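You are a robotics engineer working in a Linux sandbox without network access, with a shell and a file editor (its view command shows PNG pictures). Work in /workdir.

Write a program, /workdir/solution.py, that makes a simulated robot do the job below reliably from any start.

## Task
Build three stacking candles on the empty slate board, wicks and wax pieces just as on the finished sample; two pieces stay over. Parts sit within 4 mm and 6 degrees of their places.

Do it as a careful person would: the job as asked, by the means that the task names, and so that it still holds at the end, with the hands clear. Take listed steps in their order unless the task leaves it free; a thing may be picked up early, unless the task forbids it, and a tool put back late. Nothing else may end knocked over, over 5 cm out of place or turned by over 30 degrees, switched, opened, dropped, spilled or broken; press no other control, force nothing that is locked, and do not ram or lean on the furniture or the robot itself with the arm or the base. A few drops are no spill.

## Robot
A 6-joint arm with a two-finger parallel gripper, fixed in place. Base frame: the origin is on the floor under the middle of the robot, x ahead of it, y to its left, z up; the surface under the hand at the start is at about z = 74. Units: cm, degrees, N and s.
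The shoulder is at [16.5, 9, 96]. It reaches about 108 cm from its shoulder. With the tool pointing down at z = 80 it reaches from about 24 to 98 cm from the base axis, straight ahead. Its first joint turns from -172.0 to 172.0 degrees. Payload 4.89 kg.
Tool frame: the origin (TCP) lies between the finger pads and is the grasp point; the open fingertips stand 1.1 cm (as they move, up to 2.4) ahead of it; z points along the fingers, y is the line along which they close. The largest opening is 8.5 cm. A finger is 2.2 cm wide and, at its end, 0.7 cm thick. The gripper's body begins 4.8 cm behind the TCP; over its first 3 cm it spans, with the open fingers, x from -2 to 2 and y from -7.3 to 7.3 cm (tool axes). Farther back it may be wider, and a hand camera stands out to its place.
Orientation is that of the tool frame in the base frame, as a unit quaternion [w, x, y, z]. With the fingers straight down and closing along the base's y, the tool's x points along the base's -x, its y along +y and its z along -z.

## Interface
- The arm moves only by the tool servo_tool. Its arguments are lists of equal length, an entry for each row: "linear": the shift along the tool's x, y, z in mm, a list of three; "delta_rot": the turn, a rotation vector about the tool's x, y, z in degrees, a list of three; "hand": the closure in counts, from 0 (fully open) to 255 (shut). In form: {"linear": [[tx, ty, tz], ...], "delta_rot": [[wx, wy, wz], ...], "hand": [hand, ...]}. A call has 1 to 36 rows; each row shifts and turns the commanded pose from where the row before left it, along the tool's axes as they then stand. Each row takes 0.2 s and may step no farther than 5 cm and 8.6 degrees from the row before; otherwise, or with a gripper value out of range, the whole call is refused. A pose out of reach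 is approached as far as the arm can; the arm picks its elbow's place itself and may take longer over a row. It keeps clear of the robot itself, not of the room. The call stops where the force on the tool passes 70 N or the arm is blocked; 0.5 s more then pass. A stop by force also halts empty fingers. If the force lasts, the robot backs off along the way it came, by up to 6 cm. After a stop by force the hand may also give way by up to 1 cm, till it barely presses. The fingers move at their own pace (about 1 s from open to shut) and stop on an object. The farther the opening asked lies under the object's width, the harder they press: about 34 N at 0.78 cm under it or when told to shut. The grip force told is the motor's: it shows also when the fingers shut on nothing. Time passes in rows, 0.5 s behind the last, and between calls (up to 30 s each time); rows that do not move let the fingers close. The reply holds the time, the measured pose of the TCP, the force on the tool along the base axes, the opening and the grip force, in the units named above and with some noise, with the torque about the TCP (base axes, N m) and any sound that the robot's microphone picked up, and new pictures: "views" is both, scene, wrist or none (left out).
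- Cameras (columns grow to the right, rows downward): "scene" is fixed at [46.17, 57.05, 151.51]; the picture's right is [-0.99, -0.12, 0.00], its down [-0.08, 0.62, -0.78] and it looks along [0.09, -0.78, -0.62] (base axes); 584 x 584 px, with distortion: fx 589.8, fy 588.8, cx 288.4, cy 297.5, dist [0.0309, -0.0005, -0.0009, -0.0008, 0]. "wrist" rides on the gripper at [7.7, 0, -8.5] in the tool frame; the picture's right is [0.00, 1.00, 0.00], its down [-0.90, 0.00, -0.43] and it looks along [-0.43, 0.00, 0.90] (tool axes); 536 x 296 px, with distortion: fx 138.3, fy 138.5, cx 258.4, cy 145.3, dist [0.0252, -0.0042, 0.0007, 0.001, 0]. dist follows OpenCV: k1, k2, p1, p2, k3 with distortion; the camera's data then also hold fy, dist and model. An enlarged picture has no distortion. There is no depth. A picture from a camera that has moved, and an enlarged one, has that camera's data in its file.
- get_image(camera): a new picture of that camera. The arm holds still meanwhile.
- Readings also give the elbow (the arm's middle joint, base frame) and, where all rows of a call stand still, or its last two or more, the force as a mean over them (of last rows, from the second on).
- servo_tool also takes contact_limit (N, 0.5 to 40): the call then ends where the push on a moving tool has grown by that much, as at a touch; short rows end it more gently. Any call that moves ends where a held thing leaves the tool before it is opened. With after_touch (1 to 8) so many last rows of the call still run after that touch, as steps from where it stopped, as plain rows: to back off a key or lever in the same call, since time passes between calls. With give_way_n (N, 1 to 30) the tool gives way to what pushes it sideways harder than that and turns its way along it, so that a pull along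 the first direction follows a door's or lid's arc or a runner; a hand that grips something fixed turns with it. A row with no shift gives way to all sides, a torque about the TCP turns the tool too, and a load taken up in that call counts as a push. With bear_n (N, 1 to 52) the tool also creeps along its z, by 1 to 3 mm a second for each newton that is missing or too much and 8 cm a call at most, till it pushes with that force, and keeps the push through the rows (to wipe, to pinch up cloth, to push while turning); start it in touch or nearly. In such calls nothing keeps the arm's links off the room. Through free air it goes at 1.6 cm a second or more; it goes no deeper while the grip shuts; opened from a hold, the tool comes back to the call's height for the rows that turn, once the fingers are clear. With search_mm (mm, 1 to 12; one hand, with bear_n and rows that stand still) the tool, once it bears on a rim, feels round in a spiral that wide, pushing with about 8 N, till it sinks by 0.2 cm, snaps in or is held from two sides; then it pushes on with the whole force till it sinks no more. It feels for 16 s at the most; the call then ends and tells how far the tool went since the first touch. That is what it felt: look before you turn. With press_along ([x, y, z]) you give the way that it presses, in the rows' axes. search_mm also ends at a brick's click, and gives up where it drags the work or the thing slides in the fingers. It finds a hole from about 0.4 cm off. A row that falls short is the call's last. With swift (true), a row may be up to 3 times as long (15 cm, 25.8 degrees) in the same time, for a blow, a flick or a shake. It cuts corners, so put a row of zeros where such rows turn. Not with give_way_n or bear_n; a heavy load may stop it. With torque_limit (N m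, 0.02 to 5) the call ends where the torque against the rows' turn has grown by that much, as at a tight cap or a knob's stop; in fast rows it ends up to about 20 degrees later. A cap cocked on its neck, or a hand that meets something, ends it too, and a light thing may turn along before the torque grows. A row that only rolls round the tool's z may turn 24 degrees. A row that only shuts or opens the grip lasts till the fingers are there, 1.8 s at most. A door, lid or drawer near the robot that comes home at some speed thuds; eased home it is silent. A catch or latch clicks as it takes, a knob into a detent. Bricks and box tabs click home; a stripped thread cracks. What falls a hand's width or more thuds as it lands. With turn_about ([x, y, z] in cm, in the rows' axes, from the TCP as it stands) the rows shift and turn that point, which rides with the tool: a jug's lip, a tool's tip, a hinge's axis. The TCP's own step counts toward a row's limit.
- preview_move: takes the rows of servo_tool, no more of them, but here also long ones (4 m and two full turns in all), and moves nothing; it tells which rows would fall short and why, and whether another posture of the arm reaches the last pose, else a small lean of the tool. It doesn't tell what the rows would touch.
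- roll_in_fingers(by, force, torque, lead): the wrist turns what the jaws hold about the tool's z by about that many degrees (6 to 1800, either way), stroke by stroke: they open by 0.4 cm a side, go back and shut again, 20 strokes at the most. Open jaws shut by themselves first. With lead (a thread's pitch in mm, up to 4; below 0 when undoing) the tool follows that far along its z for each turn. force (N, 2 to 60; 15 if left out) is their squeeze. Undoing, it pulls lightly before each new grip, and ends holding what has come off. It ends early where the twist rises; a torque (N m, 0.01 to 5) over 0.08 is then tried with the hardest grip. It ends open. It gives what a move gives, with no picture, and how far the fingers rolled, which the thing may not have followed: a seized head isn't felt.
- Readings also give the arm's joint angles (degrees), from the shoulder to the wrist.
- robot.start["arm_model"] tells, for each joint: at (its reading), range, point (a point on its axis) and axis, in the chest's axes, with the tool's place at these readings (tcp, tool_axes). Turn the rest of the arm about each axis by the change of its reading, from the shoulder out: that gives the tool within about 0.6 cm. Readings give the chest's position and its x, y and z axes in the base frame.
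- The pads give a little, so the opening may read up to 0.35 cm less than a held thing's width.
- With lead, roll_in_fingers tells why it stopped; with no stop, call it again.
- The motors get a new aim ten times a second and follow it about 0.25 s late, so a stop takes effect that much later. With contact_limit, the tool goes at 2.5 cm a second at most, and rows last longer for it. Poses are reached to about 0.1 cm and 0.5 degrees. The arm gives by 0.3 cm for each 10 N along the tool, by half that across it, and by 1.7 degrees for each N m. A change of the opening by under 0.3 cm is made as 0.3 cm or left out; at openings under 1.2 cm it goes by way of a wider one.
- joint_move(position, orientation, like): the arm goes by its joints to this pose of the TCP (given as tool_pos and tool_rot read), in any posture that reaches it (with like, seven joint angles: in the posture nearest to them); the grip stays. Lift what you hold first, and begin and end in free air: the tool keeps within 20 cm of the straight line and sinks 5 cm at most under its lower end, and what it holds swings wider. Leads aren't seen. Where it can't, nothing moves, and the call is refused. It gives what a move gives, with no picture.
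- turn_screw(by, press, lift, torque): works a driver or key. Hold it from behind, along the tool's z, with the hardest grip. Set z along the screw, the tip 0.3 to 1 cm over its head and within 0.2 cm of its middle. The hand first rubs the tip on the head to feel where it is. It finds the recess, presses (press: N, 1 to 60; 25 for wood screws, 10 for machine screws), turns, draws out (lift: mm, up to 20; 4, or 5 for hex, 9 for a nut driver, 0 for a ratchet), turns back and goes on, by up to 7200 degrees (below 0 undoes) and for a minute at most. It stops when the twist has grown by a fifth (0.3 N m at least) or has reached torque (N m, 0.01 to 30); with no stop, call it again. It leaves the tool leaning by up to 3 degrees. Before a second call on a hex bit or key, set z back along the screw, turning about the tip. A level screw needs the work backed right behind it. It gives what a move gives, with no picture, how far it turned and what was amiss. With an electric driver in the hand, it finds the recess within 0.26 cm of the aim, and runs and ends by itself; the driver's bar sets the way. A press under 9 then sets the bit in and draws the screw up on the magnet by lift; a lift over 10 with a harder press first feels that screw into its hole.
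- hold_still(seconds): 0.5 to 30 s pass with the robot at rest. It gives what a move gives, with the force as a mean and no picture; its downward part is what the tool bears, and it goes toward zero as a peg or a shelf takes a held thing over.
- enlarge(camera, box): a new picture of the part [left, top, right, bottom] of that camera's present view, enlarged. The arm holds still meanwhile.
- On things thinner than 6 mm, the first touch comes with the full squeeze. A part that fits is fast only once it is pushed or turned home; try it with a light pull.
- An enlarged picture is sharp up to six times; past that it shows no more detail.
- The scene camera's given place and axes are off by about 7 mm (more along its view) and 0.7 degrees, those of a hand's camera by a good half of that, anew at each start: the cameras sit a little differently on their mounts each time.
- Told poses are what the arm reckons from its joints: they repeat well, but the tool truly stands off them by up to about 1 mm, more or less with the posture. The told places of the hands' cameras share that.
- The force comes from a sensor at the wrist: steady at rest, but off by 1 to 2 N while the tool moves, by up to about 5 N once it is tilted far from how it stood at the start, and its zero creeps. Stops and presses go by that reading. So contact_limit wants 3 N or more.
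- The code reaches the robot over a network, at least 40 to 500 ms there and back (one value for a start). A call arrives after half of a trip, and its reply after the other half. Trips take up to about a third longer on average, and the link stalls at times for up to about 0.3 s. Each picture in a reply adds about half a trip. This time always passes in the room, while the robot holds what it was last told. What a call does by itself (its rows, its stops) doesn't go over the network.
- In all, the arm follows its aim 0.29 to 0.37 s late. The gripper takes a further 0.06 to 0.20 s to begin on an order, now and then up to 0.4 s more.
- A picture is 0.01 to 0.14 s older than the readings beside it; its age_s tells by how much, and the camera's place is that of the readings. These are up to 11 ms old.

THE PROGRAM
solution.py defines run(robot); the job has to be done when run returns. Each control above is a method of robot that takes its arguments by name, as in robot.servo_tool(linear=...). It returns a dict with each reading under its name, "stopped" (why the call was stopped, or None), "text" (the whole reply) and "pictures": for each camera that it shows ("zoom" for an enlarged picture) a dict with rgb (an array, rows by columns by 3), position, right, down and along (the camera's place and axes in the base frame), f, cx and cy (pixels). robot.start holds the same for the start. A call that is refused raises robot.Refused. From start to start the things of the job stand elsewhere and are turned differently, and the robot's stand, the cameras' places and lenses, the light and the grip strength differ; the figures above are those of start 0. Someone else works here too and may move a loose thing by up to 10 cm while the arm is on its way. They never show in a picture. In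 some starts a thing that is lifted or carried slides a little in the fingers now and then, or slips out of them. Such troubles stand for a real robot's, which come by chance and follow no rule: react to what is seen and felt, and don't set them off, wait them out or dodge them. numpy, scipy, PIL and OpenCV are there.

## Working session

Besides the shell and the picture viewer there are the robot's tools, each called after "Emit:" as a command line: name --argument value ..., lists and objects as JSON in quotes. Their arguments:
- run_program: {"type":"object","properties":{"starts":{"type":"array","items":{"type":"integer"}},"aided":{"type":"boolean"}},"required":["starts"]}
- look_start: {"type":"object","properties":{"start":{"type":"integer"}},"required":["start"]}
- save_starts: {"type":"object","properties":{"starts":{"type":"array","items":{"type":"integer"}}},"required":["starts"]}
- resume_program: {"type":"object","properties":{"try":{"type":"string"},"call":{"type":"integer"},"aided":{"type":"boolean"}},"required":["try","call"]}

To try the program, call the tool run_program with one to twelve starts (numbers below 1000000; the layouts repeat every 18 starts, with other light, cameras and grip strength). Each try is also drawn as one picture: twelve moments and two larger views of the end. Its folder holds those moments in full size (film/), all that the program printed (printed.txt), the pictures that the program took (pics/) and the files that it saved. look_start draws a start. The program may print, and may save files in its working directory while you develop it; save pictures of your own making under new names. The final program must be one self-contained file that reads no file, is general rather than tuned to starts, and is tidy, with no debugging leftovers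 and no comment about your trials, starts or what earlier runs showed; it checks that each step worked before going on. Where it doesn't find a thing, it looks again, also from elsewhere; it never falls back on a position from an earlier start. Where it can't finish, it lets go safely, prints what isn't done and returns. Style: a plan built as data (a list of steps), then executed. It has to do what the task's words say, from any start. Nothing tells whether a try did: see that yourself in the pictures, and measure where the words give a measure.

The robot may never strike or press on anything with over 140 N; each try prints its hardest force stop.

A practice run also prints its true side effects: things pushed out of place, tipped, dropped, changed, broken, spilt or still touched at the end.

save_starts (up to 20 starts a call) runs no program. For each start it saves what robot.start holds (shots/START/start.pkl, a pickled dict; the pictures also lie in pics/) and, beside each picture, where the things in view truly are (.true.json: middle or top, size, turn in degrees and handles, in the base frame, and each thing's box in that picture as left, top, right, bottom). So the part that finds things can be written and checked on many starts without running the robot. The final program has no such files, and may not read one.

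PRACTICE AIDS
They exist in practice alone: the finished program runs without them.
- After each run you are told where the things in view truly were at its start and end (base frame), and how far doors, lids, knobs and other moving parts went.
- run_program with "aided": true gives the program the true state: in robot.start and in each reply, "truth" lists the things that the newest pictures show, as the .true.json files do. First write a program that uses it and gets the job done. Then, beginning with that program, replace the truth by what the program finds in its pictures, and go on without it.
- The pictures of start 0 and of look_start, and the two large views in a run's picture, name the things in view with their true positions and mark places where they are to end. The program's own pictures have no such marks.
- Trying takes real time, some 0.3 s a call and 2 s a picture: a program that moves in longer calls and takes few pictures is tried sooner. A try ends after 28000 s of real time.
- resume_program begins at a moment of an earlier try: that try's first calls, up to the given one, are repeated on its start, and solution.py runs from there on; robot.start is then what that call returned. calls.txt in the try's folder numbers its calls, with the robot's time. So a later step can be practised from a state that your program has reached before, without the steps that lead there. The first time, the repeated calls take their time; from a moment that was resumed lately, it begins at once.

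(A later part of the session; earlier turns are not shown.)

```bash
cd /workdir; cat src/c_vision.py src/d_arm.py
```

```text
# ------------------------------------------------------------------------------------ pictures

def read_at(image, pixels):
    grid = np.clip(pixels, -1e4, 1e4).astype(np.float32).reshape(len(pixels), -1, 2)
    values = cv2.remap(image, grid, None, cv2.INTER_LINEAR, borderMode=cv2.BORDER_REPLICATE)
    return values.reshape(*pixels.shape[:-1], 3)


def tones_of(rgb):
    """The picture with its shadows lifted, so that edges in them count as well."""
    return np.float32(20 * np.sqrt(rgb * 160 / max(np.percentile(rgb, 90), 60) + 12))


@dataclass
class Shot:
    """A picture and its camera, whose axes are the picture's right, down and along."""
    rgb: np.ndarray
    tones: np.ndarray
    camera: Frame
    focal: float
    centre: np.ndarray
    hidden: np.ndarray

    @staticmethod
    def of(picture):
        u, _, v = np.linalg.svd(np.stack([picture[k] for k in ("right", "down", "along")], axis=1))
        rgb = cv2.GaussianBlur(picture["rgb"].astype(np.float32), (0, 0), 0.7)
        rim = np.pad(np.zeros(np.subtract(rgb.shape[:2], 6), np.uint8), 3, constant_values=1)
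        return Shot(rgb, tones_of(rgb), Frame(np.array(picture["position"], float), u @ v),
                    picture["f"], np.array([picture["cx"], picture["cy"]]), rim)

    def behind(self, clouds):
        """The same picture, with what these convex clouds of points cover marked as hidden."""
        hidden = self.hidden.copy()
        for cloud in clouds:
            pixels = self.project(cloud[self.camera.into(cloud)[:, 2] > 0.3])
            if len(pixels):
                cv2.fillConvexPoly(hidden, cv2.convexHull(np.int32(np.rint(pixels))), 1)
        return replace(self, hidden=hidden)

    def behind_spheres(self, spheres):
        rims = unit(lattice([-1, 0, 1], [-1, 0, 1], [-1, 0, 1]))
        return self.behind(spheres[:, None, :3] + (spheres[:, None, 3:] + 0.15) * rims)

    def corrected(self, mount):
        """The same picture, with the camera shifted, turned and its focal length scaled."""
        camera = self.camera.carry(Frame(mount[:3], turn(mount[3:6])))
        return replace(self, camera=camera, focal=self.focal * (1 + mount[6]))

    def project(self, points):
        seen = self.camera.into(points)
        return self.centre + self.focal * seen[..., :2] / np.maximum(seen[..., 2:], 1e-3)

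    def cells(self, pixels):
        """The rows and columns of these pixels, or of the picture's rim where they lie beyond."""
        cells = np.clip(np.rint(pixels[..., ::-1]), 0, np.subtract(self.hidden.shape, 1))
        return tuple(np.moveaxis(cells.astype(int), -1, 0))

    def shows(self, pixels):
        return self.hidden[self.cells(pixels)] == 0

    def pixels_per_cm(self, place):
        return self.focal / max(self.camera.into(place)[2], 1.0)

    @cached_property
    def grain(self):
        """The usual strength of the edges that are only noise."""
        slopes = np.gradient(cv2.blur(self.tones, (1, 3)), axis=1)
        return float(np.median(np.linalg.norm(slopes, axis=2)))

    def gradients(self, blur):
        """The products xx, xy and yy of the colour gradient, per pixel."""
        image = cv2.GaussianBlur(self.tones, (0, 0), blur)
        dy, dx = np.gradient(image * blur, axis=(0, 1))
        return np.stack([(dx * dx).sum(-1), (dx * dy).sum(-1), (dy * dy).sum(-1)], axis=-1)


def trace(shot, segments, frame, count):
    """About count points along these segments of a thing, with their normals in the picture."""
    ends = shot.project(frame.out(segments))
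    lengths = np.linalg.norm(np.diff(shot.camera.into(frame.out(segments)), axis=1)[:, 0], axis=1)
    lengths *= np.sqrt(np.maximum(1e-4, 1 - (unit(np.diff(segments, axis=1)[:, 0]) * unit(
        frame.into(shot.camera.place) - segments[:, 0])).sum(-1) ** 2))
    total = np.cumsum(lengths)
    marks = (np.arange(count) + 0.5) / count * total[-1]
    index = np.searchsorted(total, marks)
    part = ((total[index] - marks) / lengths[index])[:, None]
    points = segments[index, 0] * part + segments[index, 1] * (1 - part)
    return points, unit(ends[index, 1] - ends[index, 0]) @ np.array([[0.0, -1.0], [1.0, 0.0]])


def visible_edges(shot, model, frame, count=240):
    return trace(shot, model.edges(frame.into(shot.camera.place)), frame, count)


def nearest_edges(shot, pixels, normals, reach):
    """How far along each normal the best colour edge lies, and how strong it is."""
    offsets = span(reach + 1, 0.5)
    line = pixels[:, None] + offsets[:, None] * normals[:, None]
    along = normals[:, None, ::-1] * [1.5, -1.5]
    colours = sum(read_at(shot.tones, line + k * along) for k in (-1, 0, 1)) / 3
    slope = np.linalg.norm(np.gradient(colours, 0.5, axis=1), axis=2)
    peak = (slope[:, 1:-1] >= slope[:, :-2]) & (slope[:, 1:-1] > slope[:, 2:])
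    merit = peak * np.sqrt(slope[:, 1:-1]) * np.exp(-0.5 * (offsets[1:-1] / reach) ** 2)
    best = merit.argmax(axis=1) + 1
    before, top, after = (slope[np.arange(len(best)), best + k] for k in (-1, 0, 1))
    fraction = np.clip(0.5 * (after - before) / (2 * top - before - after + 1e-6), -0.5, 0.5)
    return offsets[best] + 0.5 * fraction, top * (merit.max(axis=1) > 0) * shot.shows(pixels)


def edge_support(shots, model, frame):
    """The share of a model's edges in view that the pictures bear out, from 0 to 1."""
    shares = []
    for shot in shots:
        points, normals = visible_edges(shot, model, frame)
        pixels = shot.project(frame.out(points))
        slack = max(0.8, 0.035 * shot.pixels_per_cm(frame.place))
        offset, strength = nearest_edges(shot, pixels, normals, 2.5 * slack)
        power = np.maximum(strength - 2 * shot.grain, 0) ** 2
        share = power / (power + 4) * np.exp(-0.5 * (offset / slack) ** 2)
        shares.append(share[shot.shows(pixels)])
    shares = np.concatenate(shares)
    return float(shares.sum() / max(len(shares), 100))


def edge_scores(shots, model, turns, places, step):
    """How well the pictures show a model's edges at these turns and places, about a step apart."""
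    scores = np.zeros((len(turns), len(places)))
    middle = places.mean(axis=0)
    for shot in shots:
        gradients = shot.gradients(max(0.8, 0.45 * step * shot.pixels_per_cm(middle)))
        for k, axes in enumerate(turns):
            points, normals = visible_edges(shot, model, Frame(middle, axes), 120)
            pixels = shot.project(points @ axes.T + places[:, None])
            xx, xy, yy = np.moveaxis(gradients[shot.cells(pixels)], -1, 0)
            x, y = normals.T
            across = xx * x * x + 2 * xy * x * y + yy * y * y
            strength = np.sqrt(np.maximum(across - 6 * (xx + yy - across), 0))
            scores[k] += (shot.shows(pixels) * strength / (strength + 6)).mean(axis=1)
    return scores / len(shots)


def scan(shots, model, turns, places, step):
    scores = edge_scores(shots, model, turns, places, step)
    k, j = np.unravel_index(scores.argmax(), scores.shape)
    return Frame(places[j], turns[k])


def align(shots, model, frame, spread, reach, basis=np.eye(3), mount_spread=np.zeros(7)):
    """Fits a model's edges to the pictures, looking for them up to reach cm away.

    spread tells how far the frame may be off: along and about the axes of basis. mount_spread
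    tells the same of the camera. Gives the frame and the correction of the camera's mount.
    """
    spreads = np.array([*spread, *mount_spread], float)
    free = np.flatnonzero(spreads)
    change = np.zeros(len(spreads))

    def moved(x):
        return Frame(frame.place + basis @ x[:3], turn(basis @ x[3:6]) @ frame.axes)

    def misfit(x, matches):
        now = moved(x)
        return np.concatenate([((shot.corrected(x[6:]).project(now.out(points)) - pixels) * normals)
                               .sum(-1) for shot, points, pixels, normals in matches])

    for radius in np.geomspace(max(2.0, reach * shots[0].pixels_per_cm(frame.place)), 2.0, 6):
        matches, trust = [], []
        for shot in shots:
            view = shot.corrected(change[6:])
            points, normals = visible_edges(view, model, moved(change))
            pixels = view.project(moved(change).out(points))
            offset, strength = nearest_edges(view, pixels, normals, radius)
            matches.append((shot, points, pixels + offset[:, None] * normals, normals))
            trust.append(strength ** 2 / (strength ** 2 + 16))
        for _ in range(3):
            error = misfit(change, matches)
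            slopes = np.stack([misfit(change + 1e-3 * np.eye(len(change))[k], matches) - error
                               for k in free], axis=1) * 1e3
            weight = np.concatenate(trust) / (1 + (error / (0.35 * radius)) ** 2) ** 2 / radius ** 2
            prior = 1 / spreads[free] ** 2
            change[free] -= np.linalg.solve((slopes.T * weight) @ slopes + np.diag(prior),
                                            (slopes.T * weight) @ error + prior * change[free])
    return moved(change), change[6:]


def locate(shots, model, frame, reach, swing):
    """Finds a level thing that is up to reach cm and swing degrees off from this frame."""
    extent, step = abs(model.edges(UP * 50 + 20)[..., :2]).max(), np.inf
    while step > 0.2:
        step = max(reach / 5, 0.12)
        yaw_step = np.degrees(1.3 * step / extent)
        frame = scan(shots, model, [turn(UP * yaw) @ frame.axes for yaw in span(swing, yaw_step)],
                     frame.place + lattice(span(reach, step), span(reach, step), [0.0]), step)
        reach, swing = 1.5 * step, min(swing, 1.2 * yaw_step)
    return align(shots, model, frame, (0.3, 0.3, 0, 0, 0, 2 * swing), 0.2)[0]


def hue_of(rgb):
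    """A vector that tells a colour apart from others, however bright the light."""
    grey = np.mean(rgb, axis=-1, keepdims=True)
    return (rgb - grey) / (np.linalg.norm(rgb - grey, axis=-1, keepdims=True) + 0.15 * grey + 1)


def colour_of(shots, shape, frame, stacked=False):
    """The hue of a piece's side and, unless it is in a stack, of its top."""
    points, normals = shape.skin(with_top=not stacked)
    colours = []
    for shot in shots:
        pixels = shot.project(frame.out(points))
        facing = (normals * unit(frame.into(shot.camera.place) - points)).sum(axis=1)
        colours.append(read_at(shot.rgb, pixels)[shot.shows(pixels) & (facing > 0.8 * facing.max())])
    colours = np.concatenate(colours)
    return hue_of(np.median(colours, axis=0)) if len(colours) else np.zeros(3)


def shows_hole(shots, shape, frame):
    """Whether one of the pictures shows a dark hole in the middle of a piece's top."""
    rings = frame.out([circle(0.12, shape.height - HOLE_CHAMFER), circle(0.7, shape.height)])
    tones = [np.median(read_at(shot.tones, shot.project(rings)), axis=1) for shot in shots]
    return any(np.linalg.norm(top - hole) > 60 for hole, top in tones)


# ------------------------------------------------------------------------- views from straight up

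def soft(value, threshold, width):
    """Near 1 above the threshold and near 0 below it."""
    return 0.5 + 0.5 * np.tanh((value - threshold) / width)


@dataclass
class TopView:
    """A level plane as seen from straight above: log colours, by the x and y of a frame."""
    frame: Frame
    cell: float
    points: np.ndarray
    colour: np.ndarray
    known: np.ndarray

    @staticmethod
    def of(shots, frame, size, cell, relative=True):
        """The mean of the pictures; relative colours are those against the plane's usual one."""
        xs, ys = span(size[0] / 2, cell), span(size[1] / 2, cell)
        points = frame.out(lattice(xs, ys, [0.0]).reshape(len(xs), len(ys), 3))
        colour, weight = np.zeros(points.shape), np.zeros((len(xs), len(ys), 1))
        for shot in shots:
            pixels = shot.project(points)
            seen, logs = shot.shows(pixels), np.log(read_at(shot.rgb, pixels) + 6)
            if seen.any():
                share = (seen / ((points - shot.camera.place) ** 2).sum(axis=-1))[..., None]
                colour += share * (logs - relative * np.median(logs[seen], axis=0))
                weight += share
        return TopView(frame, cell, points, colour / np.maximum(weight, 1e-12), weight[..., 0] > 0)

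    def best_match(self, layers, size, allowed=True):
        """The level frame where the patterns (functions of x and y) fit their maps best."""
        reach = span(round(np.hypot(*size) / 2 / self.cell + 4) * self.cell, self.cell)
        offsets = lattice(reach, reach, [0.0]).reshape(len(reach), len(reach), 3)
        best = (-np.inf, None)
        for yaw in np.arange(0, 180, 90 * self.cell / max(size)):
            x, y, _ = np.moveaxis(offsets @ turn(UP * yaw), -1, 0)
            score = sum(cv2.filter2D(np.float32(image), -1, np.float32(pattern(x, y)),
                                     borderType=cv2.BORDER_CONSTANT) for image, pattern in layers)
            score = np.where(allowed, score * self.cell ** 2 / (size[0] * size[1]), -np.inf)
            if score.max() > best[0]:
                spot = self.points[np.unravel_index(score.argmax(), score.shape)]
                best = (float(score.max()), Frame.level(spot, self.frame.yaw + yaw))
        return best


def within(x, y, size, border=0.0):
    return (abs(x) < size[0] / 2 + border) & (abs(y) < size[1] / 2 + border)


def slab(size, border):
    """The pattern of a rectangle that stands out from a border around it."""
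    return lambda x, y: 2.0 * within(x, y, size) - within(x, y, size, border)


def saucers(x, y):
    return np.hypot(x - SOCKET_PITCH * np.clip(np.rint(x / SOCKET_PITCH), -1, 1), y) < SAUCER_RADIUS


def spot_table(shots):
    """The table: a khaki rectangle on a red floor, with the wall on the side away from the robot."""
    evidence = 0
    for shot in shots:
        view = TopView.of([shot], Frame(UP * TABLE_Z), (280, 280), 1.5, relative=False)
        red, green, blue = np.moveaxis(view.colour, -1, 0)
        khaki = soft(green - 0.68 * red - 0.32 * blue, -0.065, 0.02) * soft(red - blue, 0.2, 0.06)
        evidence += view.known * soft(red, np.log(45), 0.1) * (2 * khaki - 1)
    score, table = view.best_match([(evidence, slab(TABLE_SIZE, 4.5))], TABLE_SIZE)
    if table.axes[:, 1] @ table.place < 0:
        table = Frame.level(table.place, table.yaw + 180)
    return score / len(shots), table


def spot_board(view, apart_from=None):
    """A slate board with brass saucers; the empty one shows them best."""
    red, _, blue = np.moveaxis(view.colour, -1, 0)
    slate = soft(blue - red, 0.25, 0.08) * soft(-red, 0.2, 0.1)
    brass = soft(red - blue, 0.45, 0.1)
    allowed = apart_from is None or ~within(
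        *np.moveaxis(apart_from.into(view.points), -1, 0)[:2], 1.8 * np.array(BOARD_SIZE))
    return view.best_match([(slate, lambda x, y: slab(BOARD_SIZE, 1.2)(x, y) - saucers(x, y)),
                            (brass, saucers)], BOARD_SIZE[:2], allowed)


def spot_rack(view):
    red, green, _ = np.moveaxis(view.colour, -1, 0)
    walnut = soft(red - green, 0.08, 0.04) * soft(-green, 0.25, 0.1) * soft(green - red, -0.8, 0.1)
    x, y, _ = np.moveaxis(view.frame.into(view.points), -1, 0)
    walnut *= within(x, y, TABLE_SIZE, -2.5) & (y < TABLE_SIZE[1] / 2 - 4.5)
    with_sides = np.add(RACK_SIZE[:2], (0.5, 2.0))
    return view.best_match([(walnut, slab(with_sides, 1.5))], with_sides)


def numbered(shots, board):
    """The board's frame, turned so that the printed numbers are on its -y side."""
    def print_contrast(frame):
        patch = lattice(span(0.4, 0.1), span(0.6, 0.1), [0.0]) - [0, NUMBER_OFFSET, 0]
        contrasts = [0.0]
        for shot, socket in itertools.product(shots, SOCKETS):
            pixels = shot.project(frame.out([socket + patch + [dx, 0, 0] for dx in (0, -2.2, 2.2)]))
            if shot.shows(pixels).all() and frame.into(shot.camera.place)[1] < 15:
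                number, *beside = np.log(read_at(shot.rgb, pixels).min(axis=-1).mean(axis=-1) + 6)
                contrasts.append(np.clip(number - max(beside), 0, 0.5))
        return sum(contrasts)

    return max((board, Frame.level(board.place, board.yaw + 180)), key=print_contrast)


def roundness(view):
    """How far colour edges close in around each spot as those of a piece do, from 0 to 1."""
    dx, dy = np.gradient(cv2.GaussianBlur(view.colour, (0, 0), 0.8), view.cell, axis=(0, 1))
    edges = ((dx + 1j * dy) ** 2).sum(axis=-1) * cv2.erode(np.uint8(view.known), np.ones((5, 5)))
    edges /= abs(edges) + 0.3 ** 2
    reach = span(10 * view.cell, view.cell)
    offsets = reach[:, None] + 1j * reach
    ring = (abs(abs(offsets) - 2.2) < 0.8) * np.exp(2j * np.angle(offsets))
    return sum(cv2.filter2D(np.float32(part(edges)), -1, np.float32(part(ring)),
                            borderType=cv2.BORDER_CONSTANT) for part in (np.real, np.imag)
               ) / abs(ring).sum()


def spot_pieces(shots, table, least=0.33):
    """The places on the table where a piece may lie, the likeliest first."""
    plane = Frame(table.place + UP * 2.0, table.axes)
    views = [TopView.of([shot], plane, np.add(TABLE_SIZE, 8), 0.35) for shot in shots]
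    score = np.max([roundness(view) for view in views], axis=0)
    score *= within(*np.moveaxis(plane.into(views[0].points), -1, 0)[:2], TABLE_SIZE)
    peaks = score >= np.maximum(least, cv2.dilate(score, np.ones((15, 15))))
    return views[0].points[peaks][np.argsort(-score[peaks])] - UP * 2.0
# ----------------------------------------------------------------------------------------- arm
# For keeping clear of things, the hand and the arm are clouds of spheres (x, y, z, radius).

def packed(low, high, radius):
    """Spheres that fill a box."""
    return lattice(*[np.linspace(a + radius, b - radius, round((b - a - 2 * radius) / radius / 1.3) + 1)
                     for a, b in zip(low, high)], [radius])


def chain(start, end, radius):
    count = int(np.ceil(np.linalg.norm(np.subtract(end, start)) / radius)) + 1
    return np.linspace([*start, radius], [*end, radius], count)


def carried(frame, spheres):
    return np.column_stack([frame.out(spheres[:, :3]), spheres[:, 3]])


def fingertip(opening):
    """How far the fingertips stand ahead of the TCP."""
    return np.sqrt(5.7 ** 2 - (opening / 2 - 0.57) ** 2) - 3.3


def finger_spheres(opening):
    y, z = opening / 2, fingertip(opening)
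    finger = np.concatenate([
        packed((-1.1, y, z - 3.75), (1.1, y + 0.7, z), 0.35),
        packed((-1.3, y + 0.3, z - 4.8), (1.3, y + 1.3, z - 1.2), 0.5),
        *[chain((x, y + 0.8, z - 4.6), (x, y + 2.7, z - 5.3), 0.9) for x in (-0.4, 0.4)],
        chain((0, y + 2.7, z - 5.3), (0, 5.2 + opening / 8, -7), 1.1),
        *[chain((x, y + 0.6, z - 4.8), (x, 1.3, -8.1), 0.8) for x in (-1.2, 1.2)],
        chain((0, 5.2 + opening / 8, -7), (0, 3, -9.5), 1.1)])
    return np.concatenate([finger, finger * [1, -1, 1, 1]])


HAND_SPHERES = np.concatenate([
    packed((-3, -4.2, -11), (3, 4.2, -7.8), 1.5),
    chain((0, 0, -12.5), (0, 0, -WRIST_TO_TCP), 4.0),
    packed((-5.45, -2.1, -11.7), (-3.15, 2.1, -8.2), 0.55),
    carried(Frame(np.array([7.7, 0, -8.5]), turn([0, -25.4, 0])),
            packed((-1.3, -1.3, -2.6), (1.3, 1.3, 0), 0.55)),
    chain((8.5, 0, -11), (3, 0, -14), 0.8)])


def arm_spheres(tools, shoulder):
    """For each tool frame: the wrist and forearm, whether they get there, and the first joint."""
    along = np.array([tool.axes[:, 2] for tool in tools])
    wrist = np.array([tool.place for tool in tools]) - WRIST_TO_TCP * along
    x, y, _ = (wrist - shoulder).T
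    swing = np.degrees(np.arctan2(y, x) - np.arcsin(np.minimum(WRIST_SIDE / np.hypot(x, y), 1)))
    side = direction(swing + 90)
    second = wrist - WRIST_LINK * unit(np.cross(along, side))
    first = second - WRIST_SIDE * side
    reach = np.linalg.norm(first - shoulder, axis=1, keepdims=True)
    out = (first - shoulder) / reach
    ahead = (UPPER_ARM ** 2 - FOREARM ** 2 + reach ** 2) / (2 * reach)
    rise = np.sqrt(np.maximum(UPPER_ARM ** 2 - ahead ** 2, 0))
    elbow = shoulder + ahead * out + rise * np.cross(out, side)
    centres = np.concatenate([np.linspace(wrist, second, 3), np.linspace(second, first, 4)[1:],
                              np.linspace(first, elbow, 8)[1:]]).swapaxes(0, 1)
    within_reach = (reach[:, 0] < UPPER_ARM + FOREARM - 2) & (np.hypot(x, y) > WRIST_SIDE + 6)
    steady = abs((along * side).sum(axis=1)) < 0.9
    return np.pad(centres, ((0, 0), (0, 0), (0, 1)), constant_values=5.8), within_reach & steady, swing


class Arm:
    """Moves the hand, grips and takes pictures."""

    def __init__(self, robot):
        self.robot, self.reading, self.counts = robot, robot.start, 0
        self.shoulder = np.add(robot.start["chest position"], robot.start["arm_model"]["point"][0])
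        self.whole_view = Shot.of(robot.start["pictures"]["wrist"])
        self.lens = self.tool.relative(self.whole_view.camera)
        self.mount = np.zeros(7)

    @property
    def tool(self):
        rotation = Rotation.from_quat(np.roll(self.reading["tool_rot"], -1))
        return Frame(np.array(self.reading["tool_pos"], float), rotation.as_matrix())

    @property
    def swing(self):
        return self.reading["joint angles"][0]

    @property
    def pose(self):
        tool, roughly = self.tool, self.swing - self.reading["joint angles"][-1]
        heading = roughly + wrap(angle_of(tool.axes[:, 1]) - 90 - roughly)
        along = tool.axes[:, 2]
        return hand_pose(tool.place, heading, angle_of([-along[2], along @ direction(heading)]))

    @property
    def opening(self):
        return float(np.clip(self.reading["width"], 0, FULL_OPENING))

    def follow(self, poses, **options):
        """Goes through these poses, one to a row. Tells why it stopped early, if it did."""
        frames = [self.tool, *map(tool_frame, [*poses, poses[-1], poses[-1]])]
        rows = [before.relative(after) for before, after in itertools.pairwise(frames)]
        for first in range(0, len(rows), MAX_ROWS):
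            batch = rows[first:first + MAX_ROWS]
            self.reading = self.robot.servo_tool(
                linear=[(10 * row.place).tolist() for row in batch],
                delta_rot=[Rotation.from_matrix(row.axes).as_rotvec(degrees=True).tolist()
                           for row in batch],
                hand=[self.counts] * len(batch), **options)
            if self.reading["stopped"]:
                return self.reading["stopped"]
            if np.linalg.norm(self.tool.place - frames[first + len(batch)].place) > 1.5:
                return "it fell short"
        return None

    def move(self, *corners, step=3.5):
        """Goes through free air in straight lines, with a halt at each corner."""
        poses = []
        for start, end in itertools.pairwise([self.pose, *corners]):
            poses += [*between(start, end, step, 7.0), end]
        reason = self.follow(poses[:-1])
        if reason:
            raise Failed(f"the hand did not arrive ({reason})")

    def settle(self, pose):
        """Closes the last gap to a pose nearby."""
        for _ in range(3):
            if np.linalg.norm(self.tool.place - pose[:3]) < 0.04:
                break
            self.move(pose, step=1.0)

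    def feel(self, pose, force, step=0.5):
        """Goes slowly to a pose, and tells whether a push of this force stopped it before."""
        return self.follow(between(self.pose, pose, step, 3.0), contact_limit=force) is not None

    def grip(self, opening):
        self.counts = int(np.clip(round(255 - opening * COUNTS_PER_CM), 0, 255))
        self.reading = self.robot.servo_tool(linear=[[0, 0, 0]], delta_rot=[[0, 0, 0]],
                                             hand=[self.counts])

    def pause(self):
        self.reading = self.robot.hold_still(seconds=0.6)

    def snap(self, points, margin):
        """An enlarged picture of these points and of what lies within the margin around them."""
        view = replace(self.whole_view, camera=self.tool.carry(self.lens))
        pixels = view.project(np.reshape(points, (-1, 1, 3)) + margin * np.r_[np.eye(3), -np.eye(3)])
        low, high = pixels.min(axis=(0, 1)), pixels.max(axis=(0, 1))
        size = np.array(view.rgb.shape[1::-1], float)
        half = size / 2 * np.clip(max((high - low) / size), 1 / 6, 1)
        middle = np.clip((low + high) / 2, half, size - half)
        box = np.clip([*(middle - half), *(middle + half)], 0, [*size, *size])
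        shot = Shot.of(self.robot.enlarge(camera="wrist", box=box.tolist())["pictures"]["zoom"])
        shot.camera.place = self.tool.place + shot.camera.axes @ self.lens.axes.T @ self.lens.place
        fingers = carried(self.tool, finger_spheres(self.opening))
        return shot.corrected(self.mount).behind_spheres(fingers)
```

```bash
cd /workdir; cat src/e_scene.py src/f_look.py
```

```text
# --------------------------------------------------------------------------------------- scene

@dataclass
class Solid:
    """A block that stands on the origin of its frame, with its upright edges rounded."""
    frame: Frame
    size: tuple
    rounding: float = 0.0

    @staticmethod
    def under(frame, size, centre=(0, 0, 0)):
        """The block whose top has its middle at this point of the frame."""
        return Solid(Frame(frame.out(centre - UP * size[2]), frame.axes), size)

    @staticmethod
    def post(frame, radius, height):
        return Solid(frame, (2 * radius, 2 * radius, height), radius)

    def grown(self, margin):
        return Solid(self.frame.carry(Frame(-UP * margin)), np.add(self.size, 2 * margin), self.rounding)

    @property
    def top(self):
        return self.corners()[:, 2].max()

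    def corners(self):
        flat = (circle(self.rounding, 0, 12)[:, None] + rectangle(
            self.size[0] - 2 * self.rounding, self.size[1] - 2 * self.rounding)[:, 0]).reshape(-1, 3)
        return self.frame.out(np.concatenate([flat, flat + UP * self.size[2]]))

    def distance(self, points):
        x, y, z = np.moveaxis(abs(self.frame.into(points) - UP * self.size[2] / 2), -1, 0)
        x, y = x - self.size[0] / 2 + self.rounding, y - self.size[1] / 2 + self.rounding
        return outside(outside(x, y) - self.rounding, z - self.size[2] / 2)


def outside(a, b):
    """The signed distance from the corner of the plane where both a and b are negative."""
    return np.hypot(np.maximum(a, 0), np.maximum(b, 0)) + np.minimum(np.maximum(a, b), 0)


@dataclass(eq=False)
class Piece:
    shape: Shape
    colour: np.ndarray
    frame: Frame

    @property
    def solid(self):
        return Solid.post(self.frame, self.shape.radius, self.shape.height)

    @property
    def middle(self):
        return self.frame.out(UP * self.shape.height / 2)

    @property
    def points(self):
        return self.frame.out(self.shape.rings.reshape(-1, 3))

    @property
    def spheres(self):
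        radius, height = self.shape.radius, self.shape.height
        return np.concatenate([np.column_stack([circle(radius - 0.5, z, 12), [0.6] * 12])
                               for z in (0.6, height - 0.6)])


@dataclass(eq=False)
class Wick:
    """Its frame stands at its foot, with z along it."""
    length: float
    frame: Frame

    @property
    def solid(self):
        return Solid.post(self.frame, WICK_RADIUS, self.length)

    @property
    def tip(self):
        return self.frame.out(UP * self.length)

    @property
    def points(self):
        return self.solid.corners()

    @property
    def spheres(self):
        return chain(UP * WICK_RADIUS, UP * (self.length - WICK_RADIUS), WICK_RADIUS + 0.05)

    def at(self, z):
        """The point of its axis at this height."""
        axis = self.frame.axes[:, 2]
        return self.frame.place + axis * (z - self.frame.place[2]) / axis[2]


@dataclass(eq=False)
class Layer:
    """A piece as the sample shows it, with its seat on the board, and the loose one that is like it."""
    shape: Shape
    colour: np.ndarray
    seat: Frame
    piece: Piece = None
    placed: bool = False


@dataclass(eq=False)
class Candle:
    number: int
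    wick: Wick
    layers: list

    @property
    def socket(self):
        return SOCKETS[self.number - 1]

    def upright_wick(self, board):
        return Wick(self.wick.length, board.carry(Frame(self.socket - UP * SOCKET_DEPTH)))

    @property
    def pieces(self):
        return [layer.piece for layer in self.layers if layer.placed]


@dataclass
class Scene:
    """What is known of the workplace. Until it has been looked over, anything may stand on it."""
    table: Frame
    board: Frame = None
    sample: Frame = None
    rack: Frame = None
    wicks: list = field(default_factory=list)
    kit: list = field(default_factory=list)  # all pieces
    loose: list = field(default_factory=list)  # those that are known to lie on the table
    candles: list = field(default_factory=list)

    @property
    def things(self):
        return [*self.wicks, *self.loose, *[p for candle in self.candles for p in candle.pieces]]

    @property
    def needed(self):
        """The loose pieces that belong on a candle."""
        return [layer.piece for candle in self.candles for layer in candle.layers
                if layer.piece in self.loose]

    def room(self):
        length, depth = TABLE_SIZE
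        return [Solid.under(self.table, (400, depth, 80)),
                Solid.under(self.table, (400, 40, 200), (0, depth / 2 + 20, 120)),
                Solid.under(self.table, (400, 2 * WINDOW_DEPTH, 90), (0, depth / 2, SILL_TOP + 90)),
                Solid.under(self.table, (400, 2 * SILL_DEPTH, SILL_TOP - SILL_UNDER),
                            (0, depth / 2, SILL_TOP)),
                Solid.under(self.table, (80, 120, 15), (length / 2 + 46, 0, 15))]

    def sample_candles(self):
        return [Solid.post(self.sample.carry(Frame(socket)), SHAPES["disc"].radius,
                           max(WICK_LENGTHS) - SOCKET_DEPTH) for socket in SOCKETS]

    def stands(self):
        return [Solid.under(self.board, BOARD_SIZE), Solid.under(self.rack, RACK_SIZE),
                Solid.under(self.sample, BOARD_SIZE), *self.sample_candles()]

    def solids(self, without=()):
        if not self.wicks:
            return [*self.room(), Solid(self.table, (*TABLE_SIZE, max(WICK_LENGTHS) + 2))]
        return [*self.room(), *self.stands(), *[t.solid for t in self.things if t not in without]]

    def move_stand(self, name, frame):
        """Notes where a board or the rack now is. What stands on it has gone along."""
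        old = getattr(self, name)
        for thing in self.things:
            if within(*old.into(thing.frame.place)[:2], RACK_SIZE if name == "rack" else BOARD_SIZE):
                thing.frame = frame.carry(old.relative(thing.frame))
        setattr(self, name, frame)


@dataclass
class Room:
    """Tells where the hand, with this opening and this load, stays clear of these solids."""
    solids: list
    shoulder: np.ndarray
    opening: float
    load: np.ndarray = field(default_factory=lambda: np.zeros((0, 4)))
    swing_limit: float = SWING_LIMIT

    def clearance(self, poses):
        """The least distance to anything, up to 3 cm, at each pose; -inf where out of reach."""
        poses = np.reshape(poses, (-1, 5))
        tools = [tool_frame(pose) for pose in poses]
        hand = np.concatenate([finger_spheres(self.opening), HAND_SPHERES, self.load])
        arm, reachable, swing = arm_spheres(tools, self.shoulder)
        spheres = np.concatenate([[carried(tool, hand) for tool in tools], arm], axis=1)
        low = (spheres[..., :3] - spheres[..., 3:]).min(axis=1) - 3
        high = (spheres[..., :3] + spheres[..., 3:]).max(axis=1) + 3
        reachable &= (abs(swing) < self.swing_limit) & (abs(swing - poses[:, 3]) < 160)
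        gaps = np.where(reachable, 3.0, -np.inf)
        for solid in self.solids:
            corners = solid.corners()
            near = ((low < corners.max(axis=0)) & (high > corners.min(axis=0))).all(1) & (gaps > -3)
            if near.any():
                distance = solid.distance(spheres[near, :, :3]) - spheres[near, :, 3]
                gaps[near] = np.minimum(gaps[near], distance.min(axis=1))
        return gaps

    def rising(self, poses, rise):
        """The least clearance on the way straight up from each of these poses."""
        return np.min([self.clearance(shifted(np.array(poses), UP * z))
                       for z in np.linspace(0, rise, int(rise / 1.3) + 2)], axis=0)

    def route(self, start, goal, inward, margin=1.6):
        """The corners of the shortest clear way by places above and behind its ends, if any."""
        ends = np.array([start, goal])
        tight = np.minimum(self.clearance(ends), margin) - 0.15
        nodes = np.array([shifted(end, UP * rise + back * distance) for end in ends
                          for back in (-direction(end[3]), inward)
                          for rise, distance in lattice([0, 4, 9, 17, 28], [0, 6, 13, 24])])
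        nodes = np.concatenate([ends, np.unique(nodes[self.clearance(nodes) > margin], axis=0)])

        def is_clear(a, b):
            poses = between(a, b, 1.0, 2.5)
            from_ends = np.linalg.norm(poses[:, None, :3] - ends[:, :3], axis=2)
            needed = np.minimum((np.maximum(tight, -2) + 0.12 * from_ends).min(axis=1), margin)
            return all((self.clearance(poses[k::4]) >= needed[k::4]).all()
                       for k in range(min(4, len(poses))))

        def cost(a, b):
            return np.linalg.norm((nodes[a] - nodes[b]) * [1, 1, 1, 0.3, 0.3])

        queue, done = [(0.0, 0.0, [0])], set()
        while queue:
            _, spent, way = heapq.heappop(queue)
            if way[-1] in done or (len(way) > 1 and not is_clear(*nodes[way[-2:]])):
                continue
            if way[-1] == 1:
                return list(nodes[way[1:]])
            done.add(way[-1])
            for node in set(range(len(nodes))) - done:
                total = spent + cost(way[-1], node) + 4
                heapq.heappush(queue, (total + cost(node, 1), total, [*way, node]))
        return []
# ------------------------------------------------------------------------------------- looking

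DETOURS = (0, 0, 14, -14, 24, -24)  # by how many degrees each attempt comes from another side


class Worker:
    """The arm, what it holds and what it knows of the scene."""

    def __init__(self, robot):
        self.arm = Arm(robot)
        shots = [Shot.of(robot.start["pictures"][camera]) for camera in ("scene", "wrist")]
        self.scene = Scene(spot_table(shots)[1])
        self.held, self.hold = None, None  # a thing, and its frame within that of the tool
        self.attempt = 0  # how often the present step has failed

    @property
    def detour(self):
        return DETOURS[self.attempt]

    @property
    def to_wall(self):
        """The heading that faces the wall."""
        return wrap(self.scene.table.yaw + 90)

    def facing(self, board):
        """The heading that faces a board's long side squarely."""
        return self.to_wall + wrap(board.yaw + 90 - self.to_wall, 180)

    def room(self):
        room = Room(self.scene.solids([self.held]), self.arm.shoulder, self.arm.opening)
        return replace(room, load=carried(self.hold, self.held.spheres)) if self.held else room

    def travel(self, goal):
        """Goes round the things in the way; slowly, where it has to pass close by them."""
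        room = replace(self.room(), swing_limit=max(SWING_LIMIT, abs(self.arm.swing) + 2))
        for margin, step in ((1.6, 3.5), (0.7, 1.2)):
            corners = room.route(self.arm.pose, goal, -direction(self.to_wall), margin)
            if corners:
                return self.arm.move(*corners, step=step)
        raise Failed("there is no clear way for the hand")

    def face(self, target, spot, heading, lean):
        """Brings the target to this spot of the tool frame, from the nearest clear direction."""
        changes = lattice(span(60, 15), np.arange(0, 41, 10), [0, 3, 7, 12])
        changes = changes[np.argsort(np.linalg.norm(changes * [1, 1.2, 3], axis=1), kind="stable")]
        poses = np.array([putting(spot + UP * back, target, heading + self.detour + swing,
                                  min(lean + more, 45)) for swing, more, back in changes])
        room = self.room()
        for batch in np.array_split(poses, 10):
            for pose in batch[room.clearance(batch) > 1.8][:1]:
                return self.travel(pose)
        raise Failed("there is no clear place to look from")

    def both_sides(self, target, spot, heading, lean, swing):
        """Faces the target from the left and from the right, and yields at each halt."""
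        for side in sorted((heading - swing, heading + swing), key=lambda h: abs(h - self.arm.pose[3])):
            yield self.face(target, spot, side, lean)

    def snap(self, points, margin, *subjects):
        """A picture in which the things that stand before the subjects are marked as hidden."""
        shot = self.arm.snap(points, margin)
        if self.held:
            self.held.frame = self.arm.tool.carry(self.hold)
        eye = shot.camera.place
        depth = min((apart(subject.frame.place, eye) for subject in subjects), default=np.inf)
        return shot.behind(thing.points for thing in {*self.scene.things, self.held} - {None, *subjects}
                           if apart(thing.frame.place, eye) < depth - 1)


def stations(worker):
    """Takes the hand along the table, high above it. Yields how far along it is at each halt."""
    side = -1 if worker.scene.table.into(worker.arm.tool.place)[0] > 0 else 1
    for along in side * span(44, 22):
        target = worker.scene.table.out([along - worker.detour / 4, -2.5, 0])
        worker.face(target, (1.5, 0, 31), worker.to_wall - worker.detour * 0.7, 0)
        yield along


def overview(worker):
    """Wide pictures of the whole table."""
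    if not worker.held:
        worker.arm.grip(FULL_OPENING)
    depth = TABLE_SIZE[1] / 2
    return [worker.arm.snap(worker.scene.table.out([[along, -depth, 3], [along, depth, 3]]), 4.5)
            for along in stations(worker)]


def table_view(shots, table, height):
    return TopView.of(shots, Frame(table.place + UP * height, table.axes), TABLE_SIZE, 0.5)


def find_board(shots, table, apart_from):
    rough = spot_board(table_view(shots, table, BOARD_SIZE[2]), apart_from)[1]
    return locate(shots, BOARD_EDGES, rough, 1.5, 3)


def find_rack(shots, scene):
    boards = [Solid.under(frame, BOARD_SIZE).corners() for frame in (scene.board, scene.sample)]
    view = table_view([shot.behind(boards) for shot in shots], scene.table, RACK_SIZE[2])
    return locate(shots, RACK_EDGES, spot_rack(view)[1], 2.5, 12)


def find_stands(worker):
    """Finds the table, the empty board, the sample and the rack, and calibrates the camera."""
    worker.scene, worker.arm.mount = Scene(worker.scene.table), np.zeros(7)
    scene, shots = worker.scene, overview(worker)
    board = spot_board(table_view(shots, scene.table, BOARD_SIZE[2]))[1]
    board, mount = align(shots, BOARD_EDGES, board, (1, 1, 0, 0, 0, 3), 1, mount_spread=MOUNT_SPREAD)
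    shots = [shot.corrected(mount) for shot in shots]
    scene.table = locate(shots, TABLE_EDGES, scene.table, 8, 4)
    scene.board = numbered(shots, board)
    scene.sample = numbered(shots, find_board(shots, scene.table, apart_from=board))
    scene.rack = find_rack(shots, scene)
    for name, model in STANDS.items():
        if edge_support(shots, model, getattr(scene, name)) < 0.42:
            raise Failed(f"the {name} is not in view")
    scene.wicks = [Wick(max(WICK_LENGTHS), scene.rack.carry(Frame(hole - UP * RACK_DEPTH)))
                   for hole in RACK_HOLES]
    worker.arm.mount = mount
    calibrate(worker)


def calibrate(worker):
    """Finds how the hand camera truly sits, from the saucers as seen from several sides."""
    scene, shots = worker.scene, []
    for swing, lean, spot in ((65, 15, (-1, 0, 14)), (35, 30, (3.5, 0, 12)), (0, 35, (4.5, 0, 11.5)),
                              (0, 0, (-3, 0, 12)), (0, -15, (-6.5, 0, 13)), (-35, 30, (7, 0, 19)),
                              (-65, 10, (1, 0, 22))):
        worker.face(scene.board.place, spot, worker.to_wall + swing, lean)
        shots.append(worker.arm.snap(scene.board.out(SOCKETS), SAUCER_RADIUS + 1))
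    board, mount = align(shots, SAUCERS, scene.board, (0.5, 0.5, 0.1, 0, 0, 1), 0.6,
                         mount_spread=MOUNT_SPREAD)
    if edge_support([shot.corrected(mount) for shot in shots], SAUCERS, board) < 0.6:
        raise Failed("the pictures of the saucers do not agree")
    scene.board, worker.arm.mount = board, worker.arm.mount + mount


def track_stands(scene, shots):
    """Notices if a board or the rack is no longer where it stood."""
    finders = {"board": lambda: find_board(shots, scene.table, scene.sample),
               "sample": lambda: find_board(shots, scene.table, scene.board),
               "rack": lambda: find_rack(shots, scene)}
    for name, model in STANDS.items():
        old, new = getattr(scene, name), finders[name]()
        if edge_support(shots, model, new) > edge_support(shots, model, old) + 0.2:
            scene.move_stand(name, Frame.level([*new.place[:2], old.place[2]],
                                               old.yaw + wrap(new.yaw - old.yaw, 180)))


def identify(shots, place):
    """The piece that these pictures show near that place, if any."""
    frames = {shape: locate(shots, shape, Frame(place), 2.0, shape.period / 2)
              for shape in SHAPES.values()}
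    supports = {shape: edge_support(shots, shape, frame) for shape, frame in frames.items()}
    *_, second, shape = sorted(supports, key=supports.get)
    if supports[shape] < max(0.36, 1.1 * supports[second]) or not shows_hole(shots, shape, frames[shape]):
        return None
    return Piece(shape, colour_of(shots, shape, frames[shape]), frames[shape])


def recognize(scene, seen, held):
    """The piece of the kit, of those whose place is unknown, that is most like the one seen."""
    alike = [piece for piece in scene.kit
             if piece.shape is seen.shape and piece not in (held, *scene.things)]
    piece = min(alike, key=lambda piece: np.linalg.norm(piece.colour - seen.colour), default=seen)
    piece.frame = seen.frame
    return piece


def find_pieces(worker):
    """Looks closely, from two sides, wherever the wide pictures show something round and new."""
    scene, wide = worker.scene, overview(worker)
    track_stands(scene, wide)
    stands = [solid.corners() for solid in scene.stands()]
    places = spot_pieces([shot.behind(stands) for shot in wide], scene.table)
    gaps = {piece: apart(places, piece.frame.place).min(initial=np.inf) for piece in scene.loose}
    scene.loose = [piece for piece, gap in gaps.items() if gap < 1.2 and piece in scene.kit]
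    places = [place for place in [*places, *[p.frame.place for p, gap in gaps.items() if gap >= 1.2]]
              if all(apart(place, piece.middle) > 2 for piece in scene.loose)]
    shots = [[] for _ in places]
    for along in stations(worker) if places else ():
        for place, views in zip(places, shots):
            if abs(np.clip(scene.table.into(place)[0], -43, 43) - along) < 22.1:
                views.append(worker.arm.snap(place + UP * 2, 4.5).behind(stands))
    for place, views in zip(places, shots):
        seen = identify(views, place)
        if seen and all(apart(seen.middle, piece.middle) > 3 for piece in scene.loose):
            scene.loose.append(recognize(scene, seen, worker.held))


def fit_fallen(shots, shape, middle):
    """The frame of a piece that lies in any way, with its middle about there."""
    frame = Frame(middle)
    for reach, rise, step, angle in ((3.5, 1.5, 0.5, 15), (0.4, 0.4, 0.2, 7.5)):
        turns = [turn(UP * yaw) @ turn([0, tilt, 0]) @ turn(UP * shape.period / 2)
                 for tilt, yaw in lattice(np.arange(0, 121, angle), np.arange(0, 360, angle))]
        places = frame.place + lattice(span(reach, step), span(reach, step), span(rise, step))
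        frame = scan(shots, Centred(shape), turns, places, step)
    frame = align(shots, Centred(shape), frame, (0.2, 0.2, 0.2, 8, 8, 8), 0.25)[0]
    return frame.carry(Frame(-UP * shape.height / 2))


def find_fallen(worker, piece):
    """Looks for a piece that may have tipped over, or may have landed on the board or the rack."""
    scene, shape = worker.scene, piece.shape
    known = [solid.corners() for solid in scene.sample_candles()] + [t.points for t in scene.things]
    wide = [shot.behind(known) for shot in overview(worker)]
    places = [place + UP * BOARD_SIZE[2] * (min(s.distance(place + UP) for s in scene.stands()) < 0)
              for place in spot_pieces(wide, scene.table, least=0.2)
              if all(apart(place, other.middle) > 3 for other in scene.loose)]

    def unlikeness(shots, frame):
        return np.linalg.norm(colour_of(shots, shape, frame) - piece.colour)

    for place in sorted(places, key=lambda place: unlikeness(wide, Frame(place)))[:4]:
        piece.frame = Frame(place)
        shots = [worker.snap(piece.middle, 6, piece)
                 for _ in worker.both_sides(piece.middle, (0, 0, 15), worker.to_wall, 20, 40)]
        piece.frame = fit_fallen(shots, shape, piece.middle)
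        if edge_support(shots, shape, piece.frame) > 0.45 and unlikeness(shots, piece.frame) < 0.4:
            return scene.loose.append(piece)
    raise Failed("the piece is not to be seen")


def fit_wick(shots, model, foot):
    """The frame of a wick that stands in a hole with its foot about there."""
    turns = [turn([x, y, 0]) for x, y in lattice(span(4.8, 0.6), span(4.8, 0.6)) if np.hypot(x, y) < 5]
    frame = scan(shots, model, turns, foot + lattice(span(0.2, 0.1), span(0.2, 0.1), [0.0]), 0.12)
    return align(shots, model, frame, (0.1, 0.1, 0, 1, 1, 0), 0.15)[0]


def wick_support(shots, bare, frame):
    """How well the pictures bear out both this upper stretch of a wick and its tip."""
    tip = replace(bare, low=max(bare.low, bare.length - 2.2))
    return min(edge_support(shots, stretch, frame) for stretch in (bare, tip))


def wicks_in_rack(worker):
    """Looks at the rack from two sides, and gives the wicks that stand in it."""
    scene, longest, feet = worker.scene, max(WICK_LENGTHS), RACK_HOLES - UP * RACK_DEPTH
    racks, views = [], [[] for _ in feet]
    for _ in worker.both_sides(scene.rack.place + UP * 8, (0, 0, 16), worker.to_wall, 25, 40):
        racks.append(worker.arm.snap(scene.rack.out(block(RACK_SIZE)), 1.5))
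        for foot, shots in zip(scene.rack.out(feet), views):
            shots.append(worker.arm.snap(foot + np.outer([2, longest], UP), 1.0))
    scene.move_stand("rack", locate(racks, RACK_EDGES, scene.rack, 1.5, 4))
    wicks = []
    for foot, shots in zip(scene.rack.out(feet), views):
        rough = fit_wick(shots, Stick(longest, 2.5, min(WICK_LENGTHS) - 0.6), foot)
        for length in sorted(WICK_LENGTHS, reverse=True):
            bare = Stick(length, 2.5, length)
            frame = align(shots, bare, rough, (0.1, 0.1, 0, 0.5, 0.5, 0), 0.15)[0]
            if wick_support(shots, bare, frame) > 0.4:
                wicks.append(Wick(length, frame))
                break
    return wicks


def find_wicks(worker):
    wicks = wicks_in_rack(worker)
    if sorted(wick.length for wick in wicks) != list(WICK_LENGTHS):
        raise Failed("the rack does not show three different wicks")
    worker.scene.wicks = wicks
```

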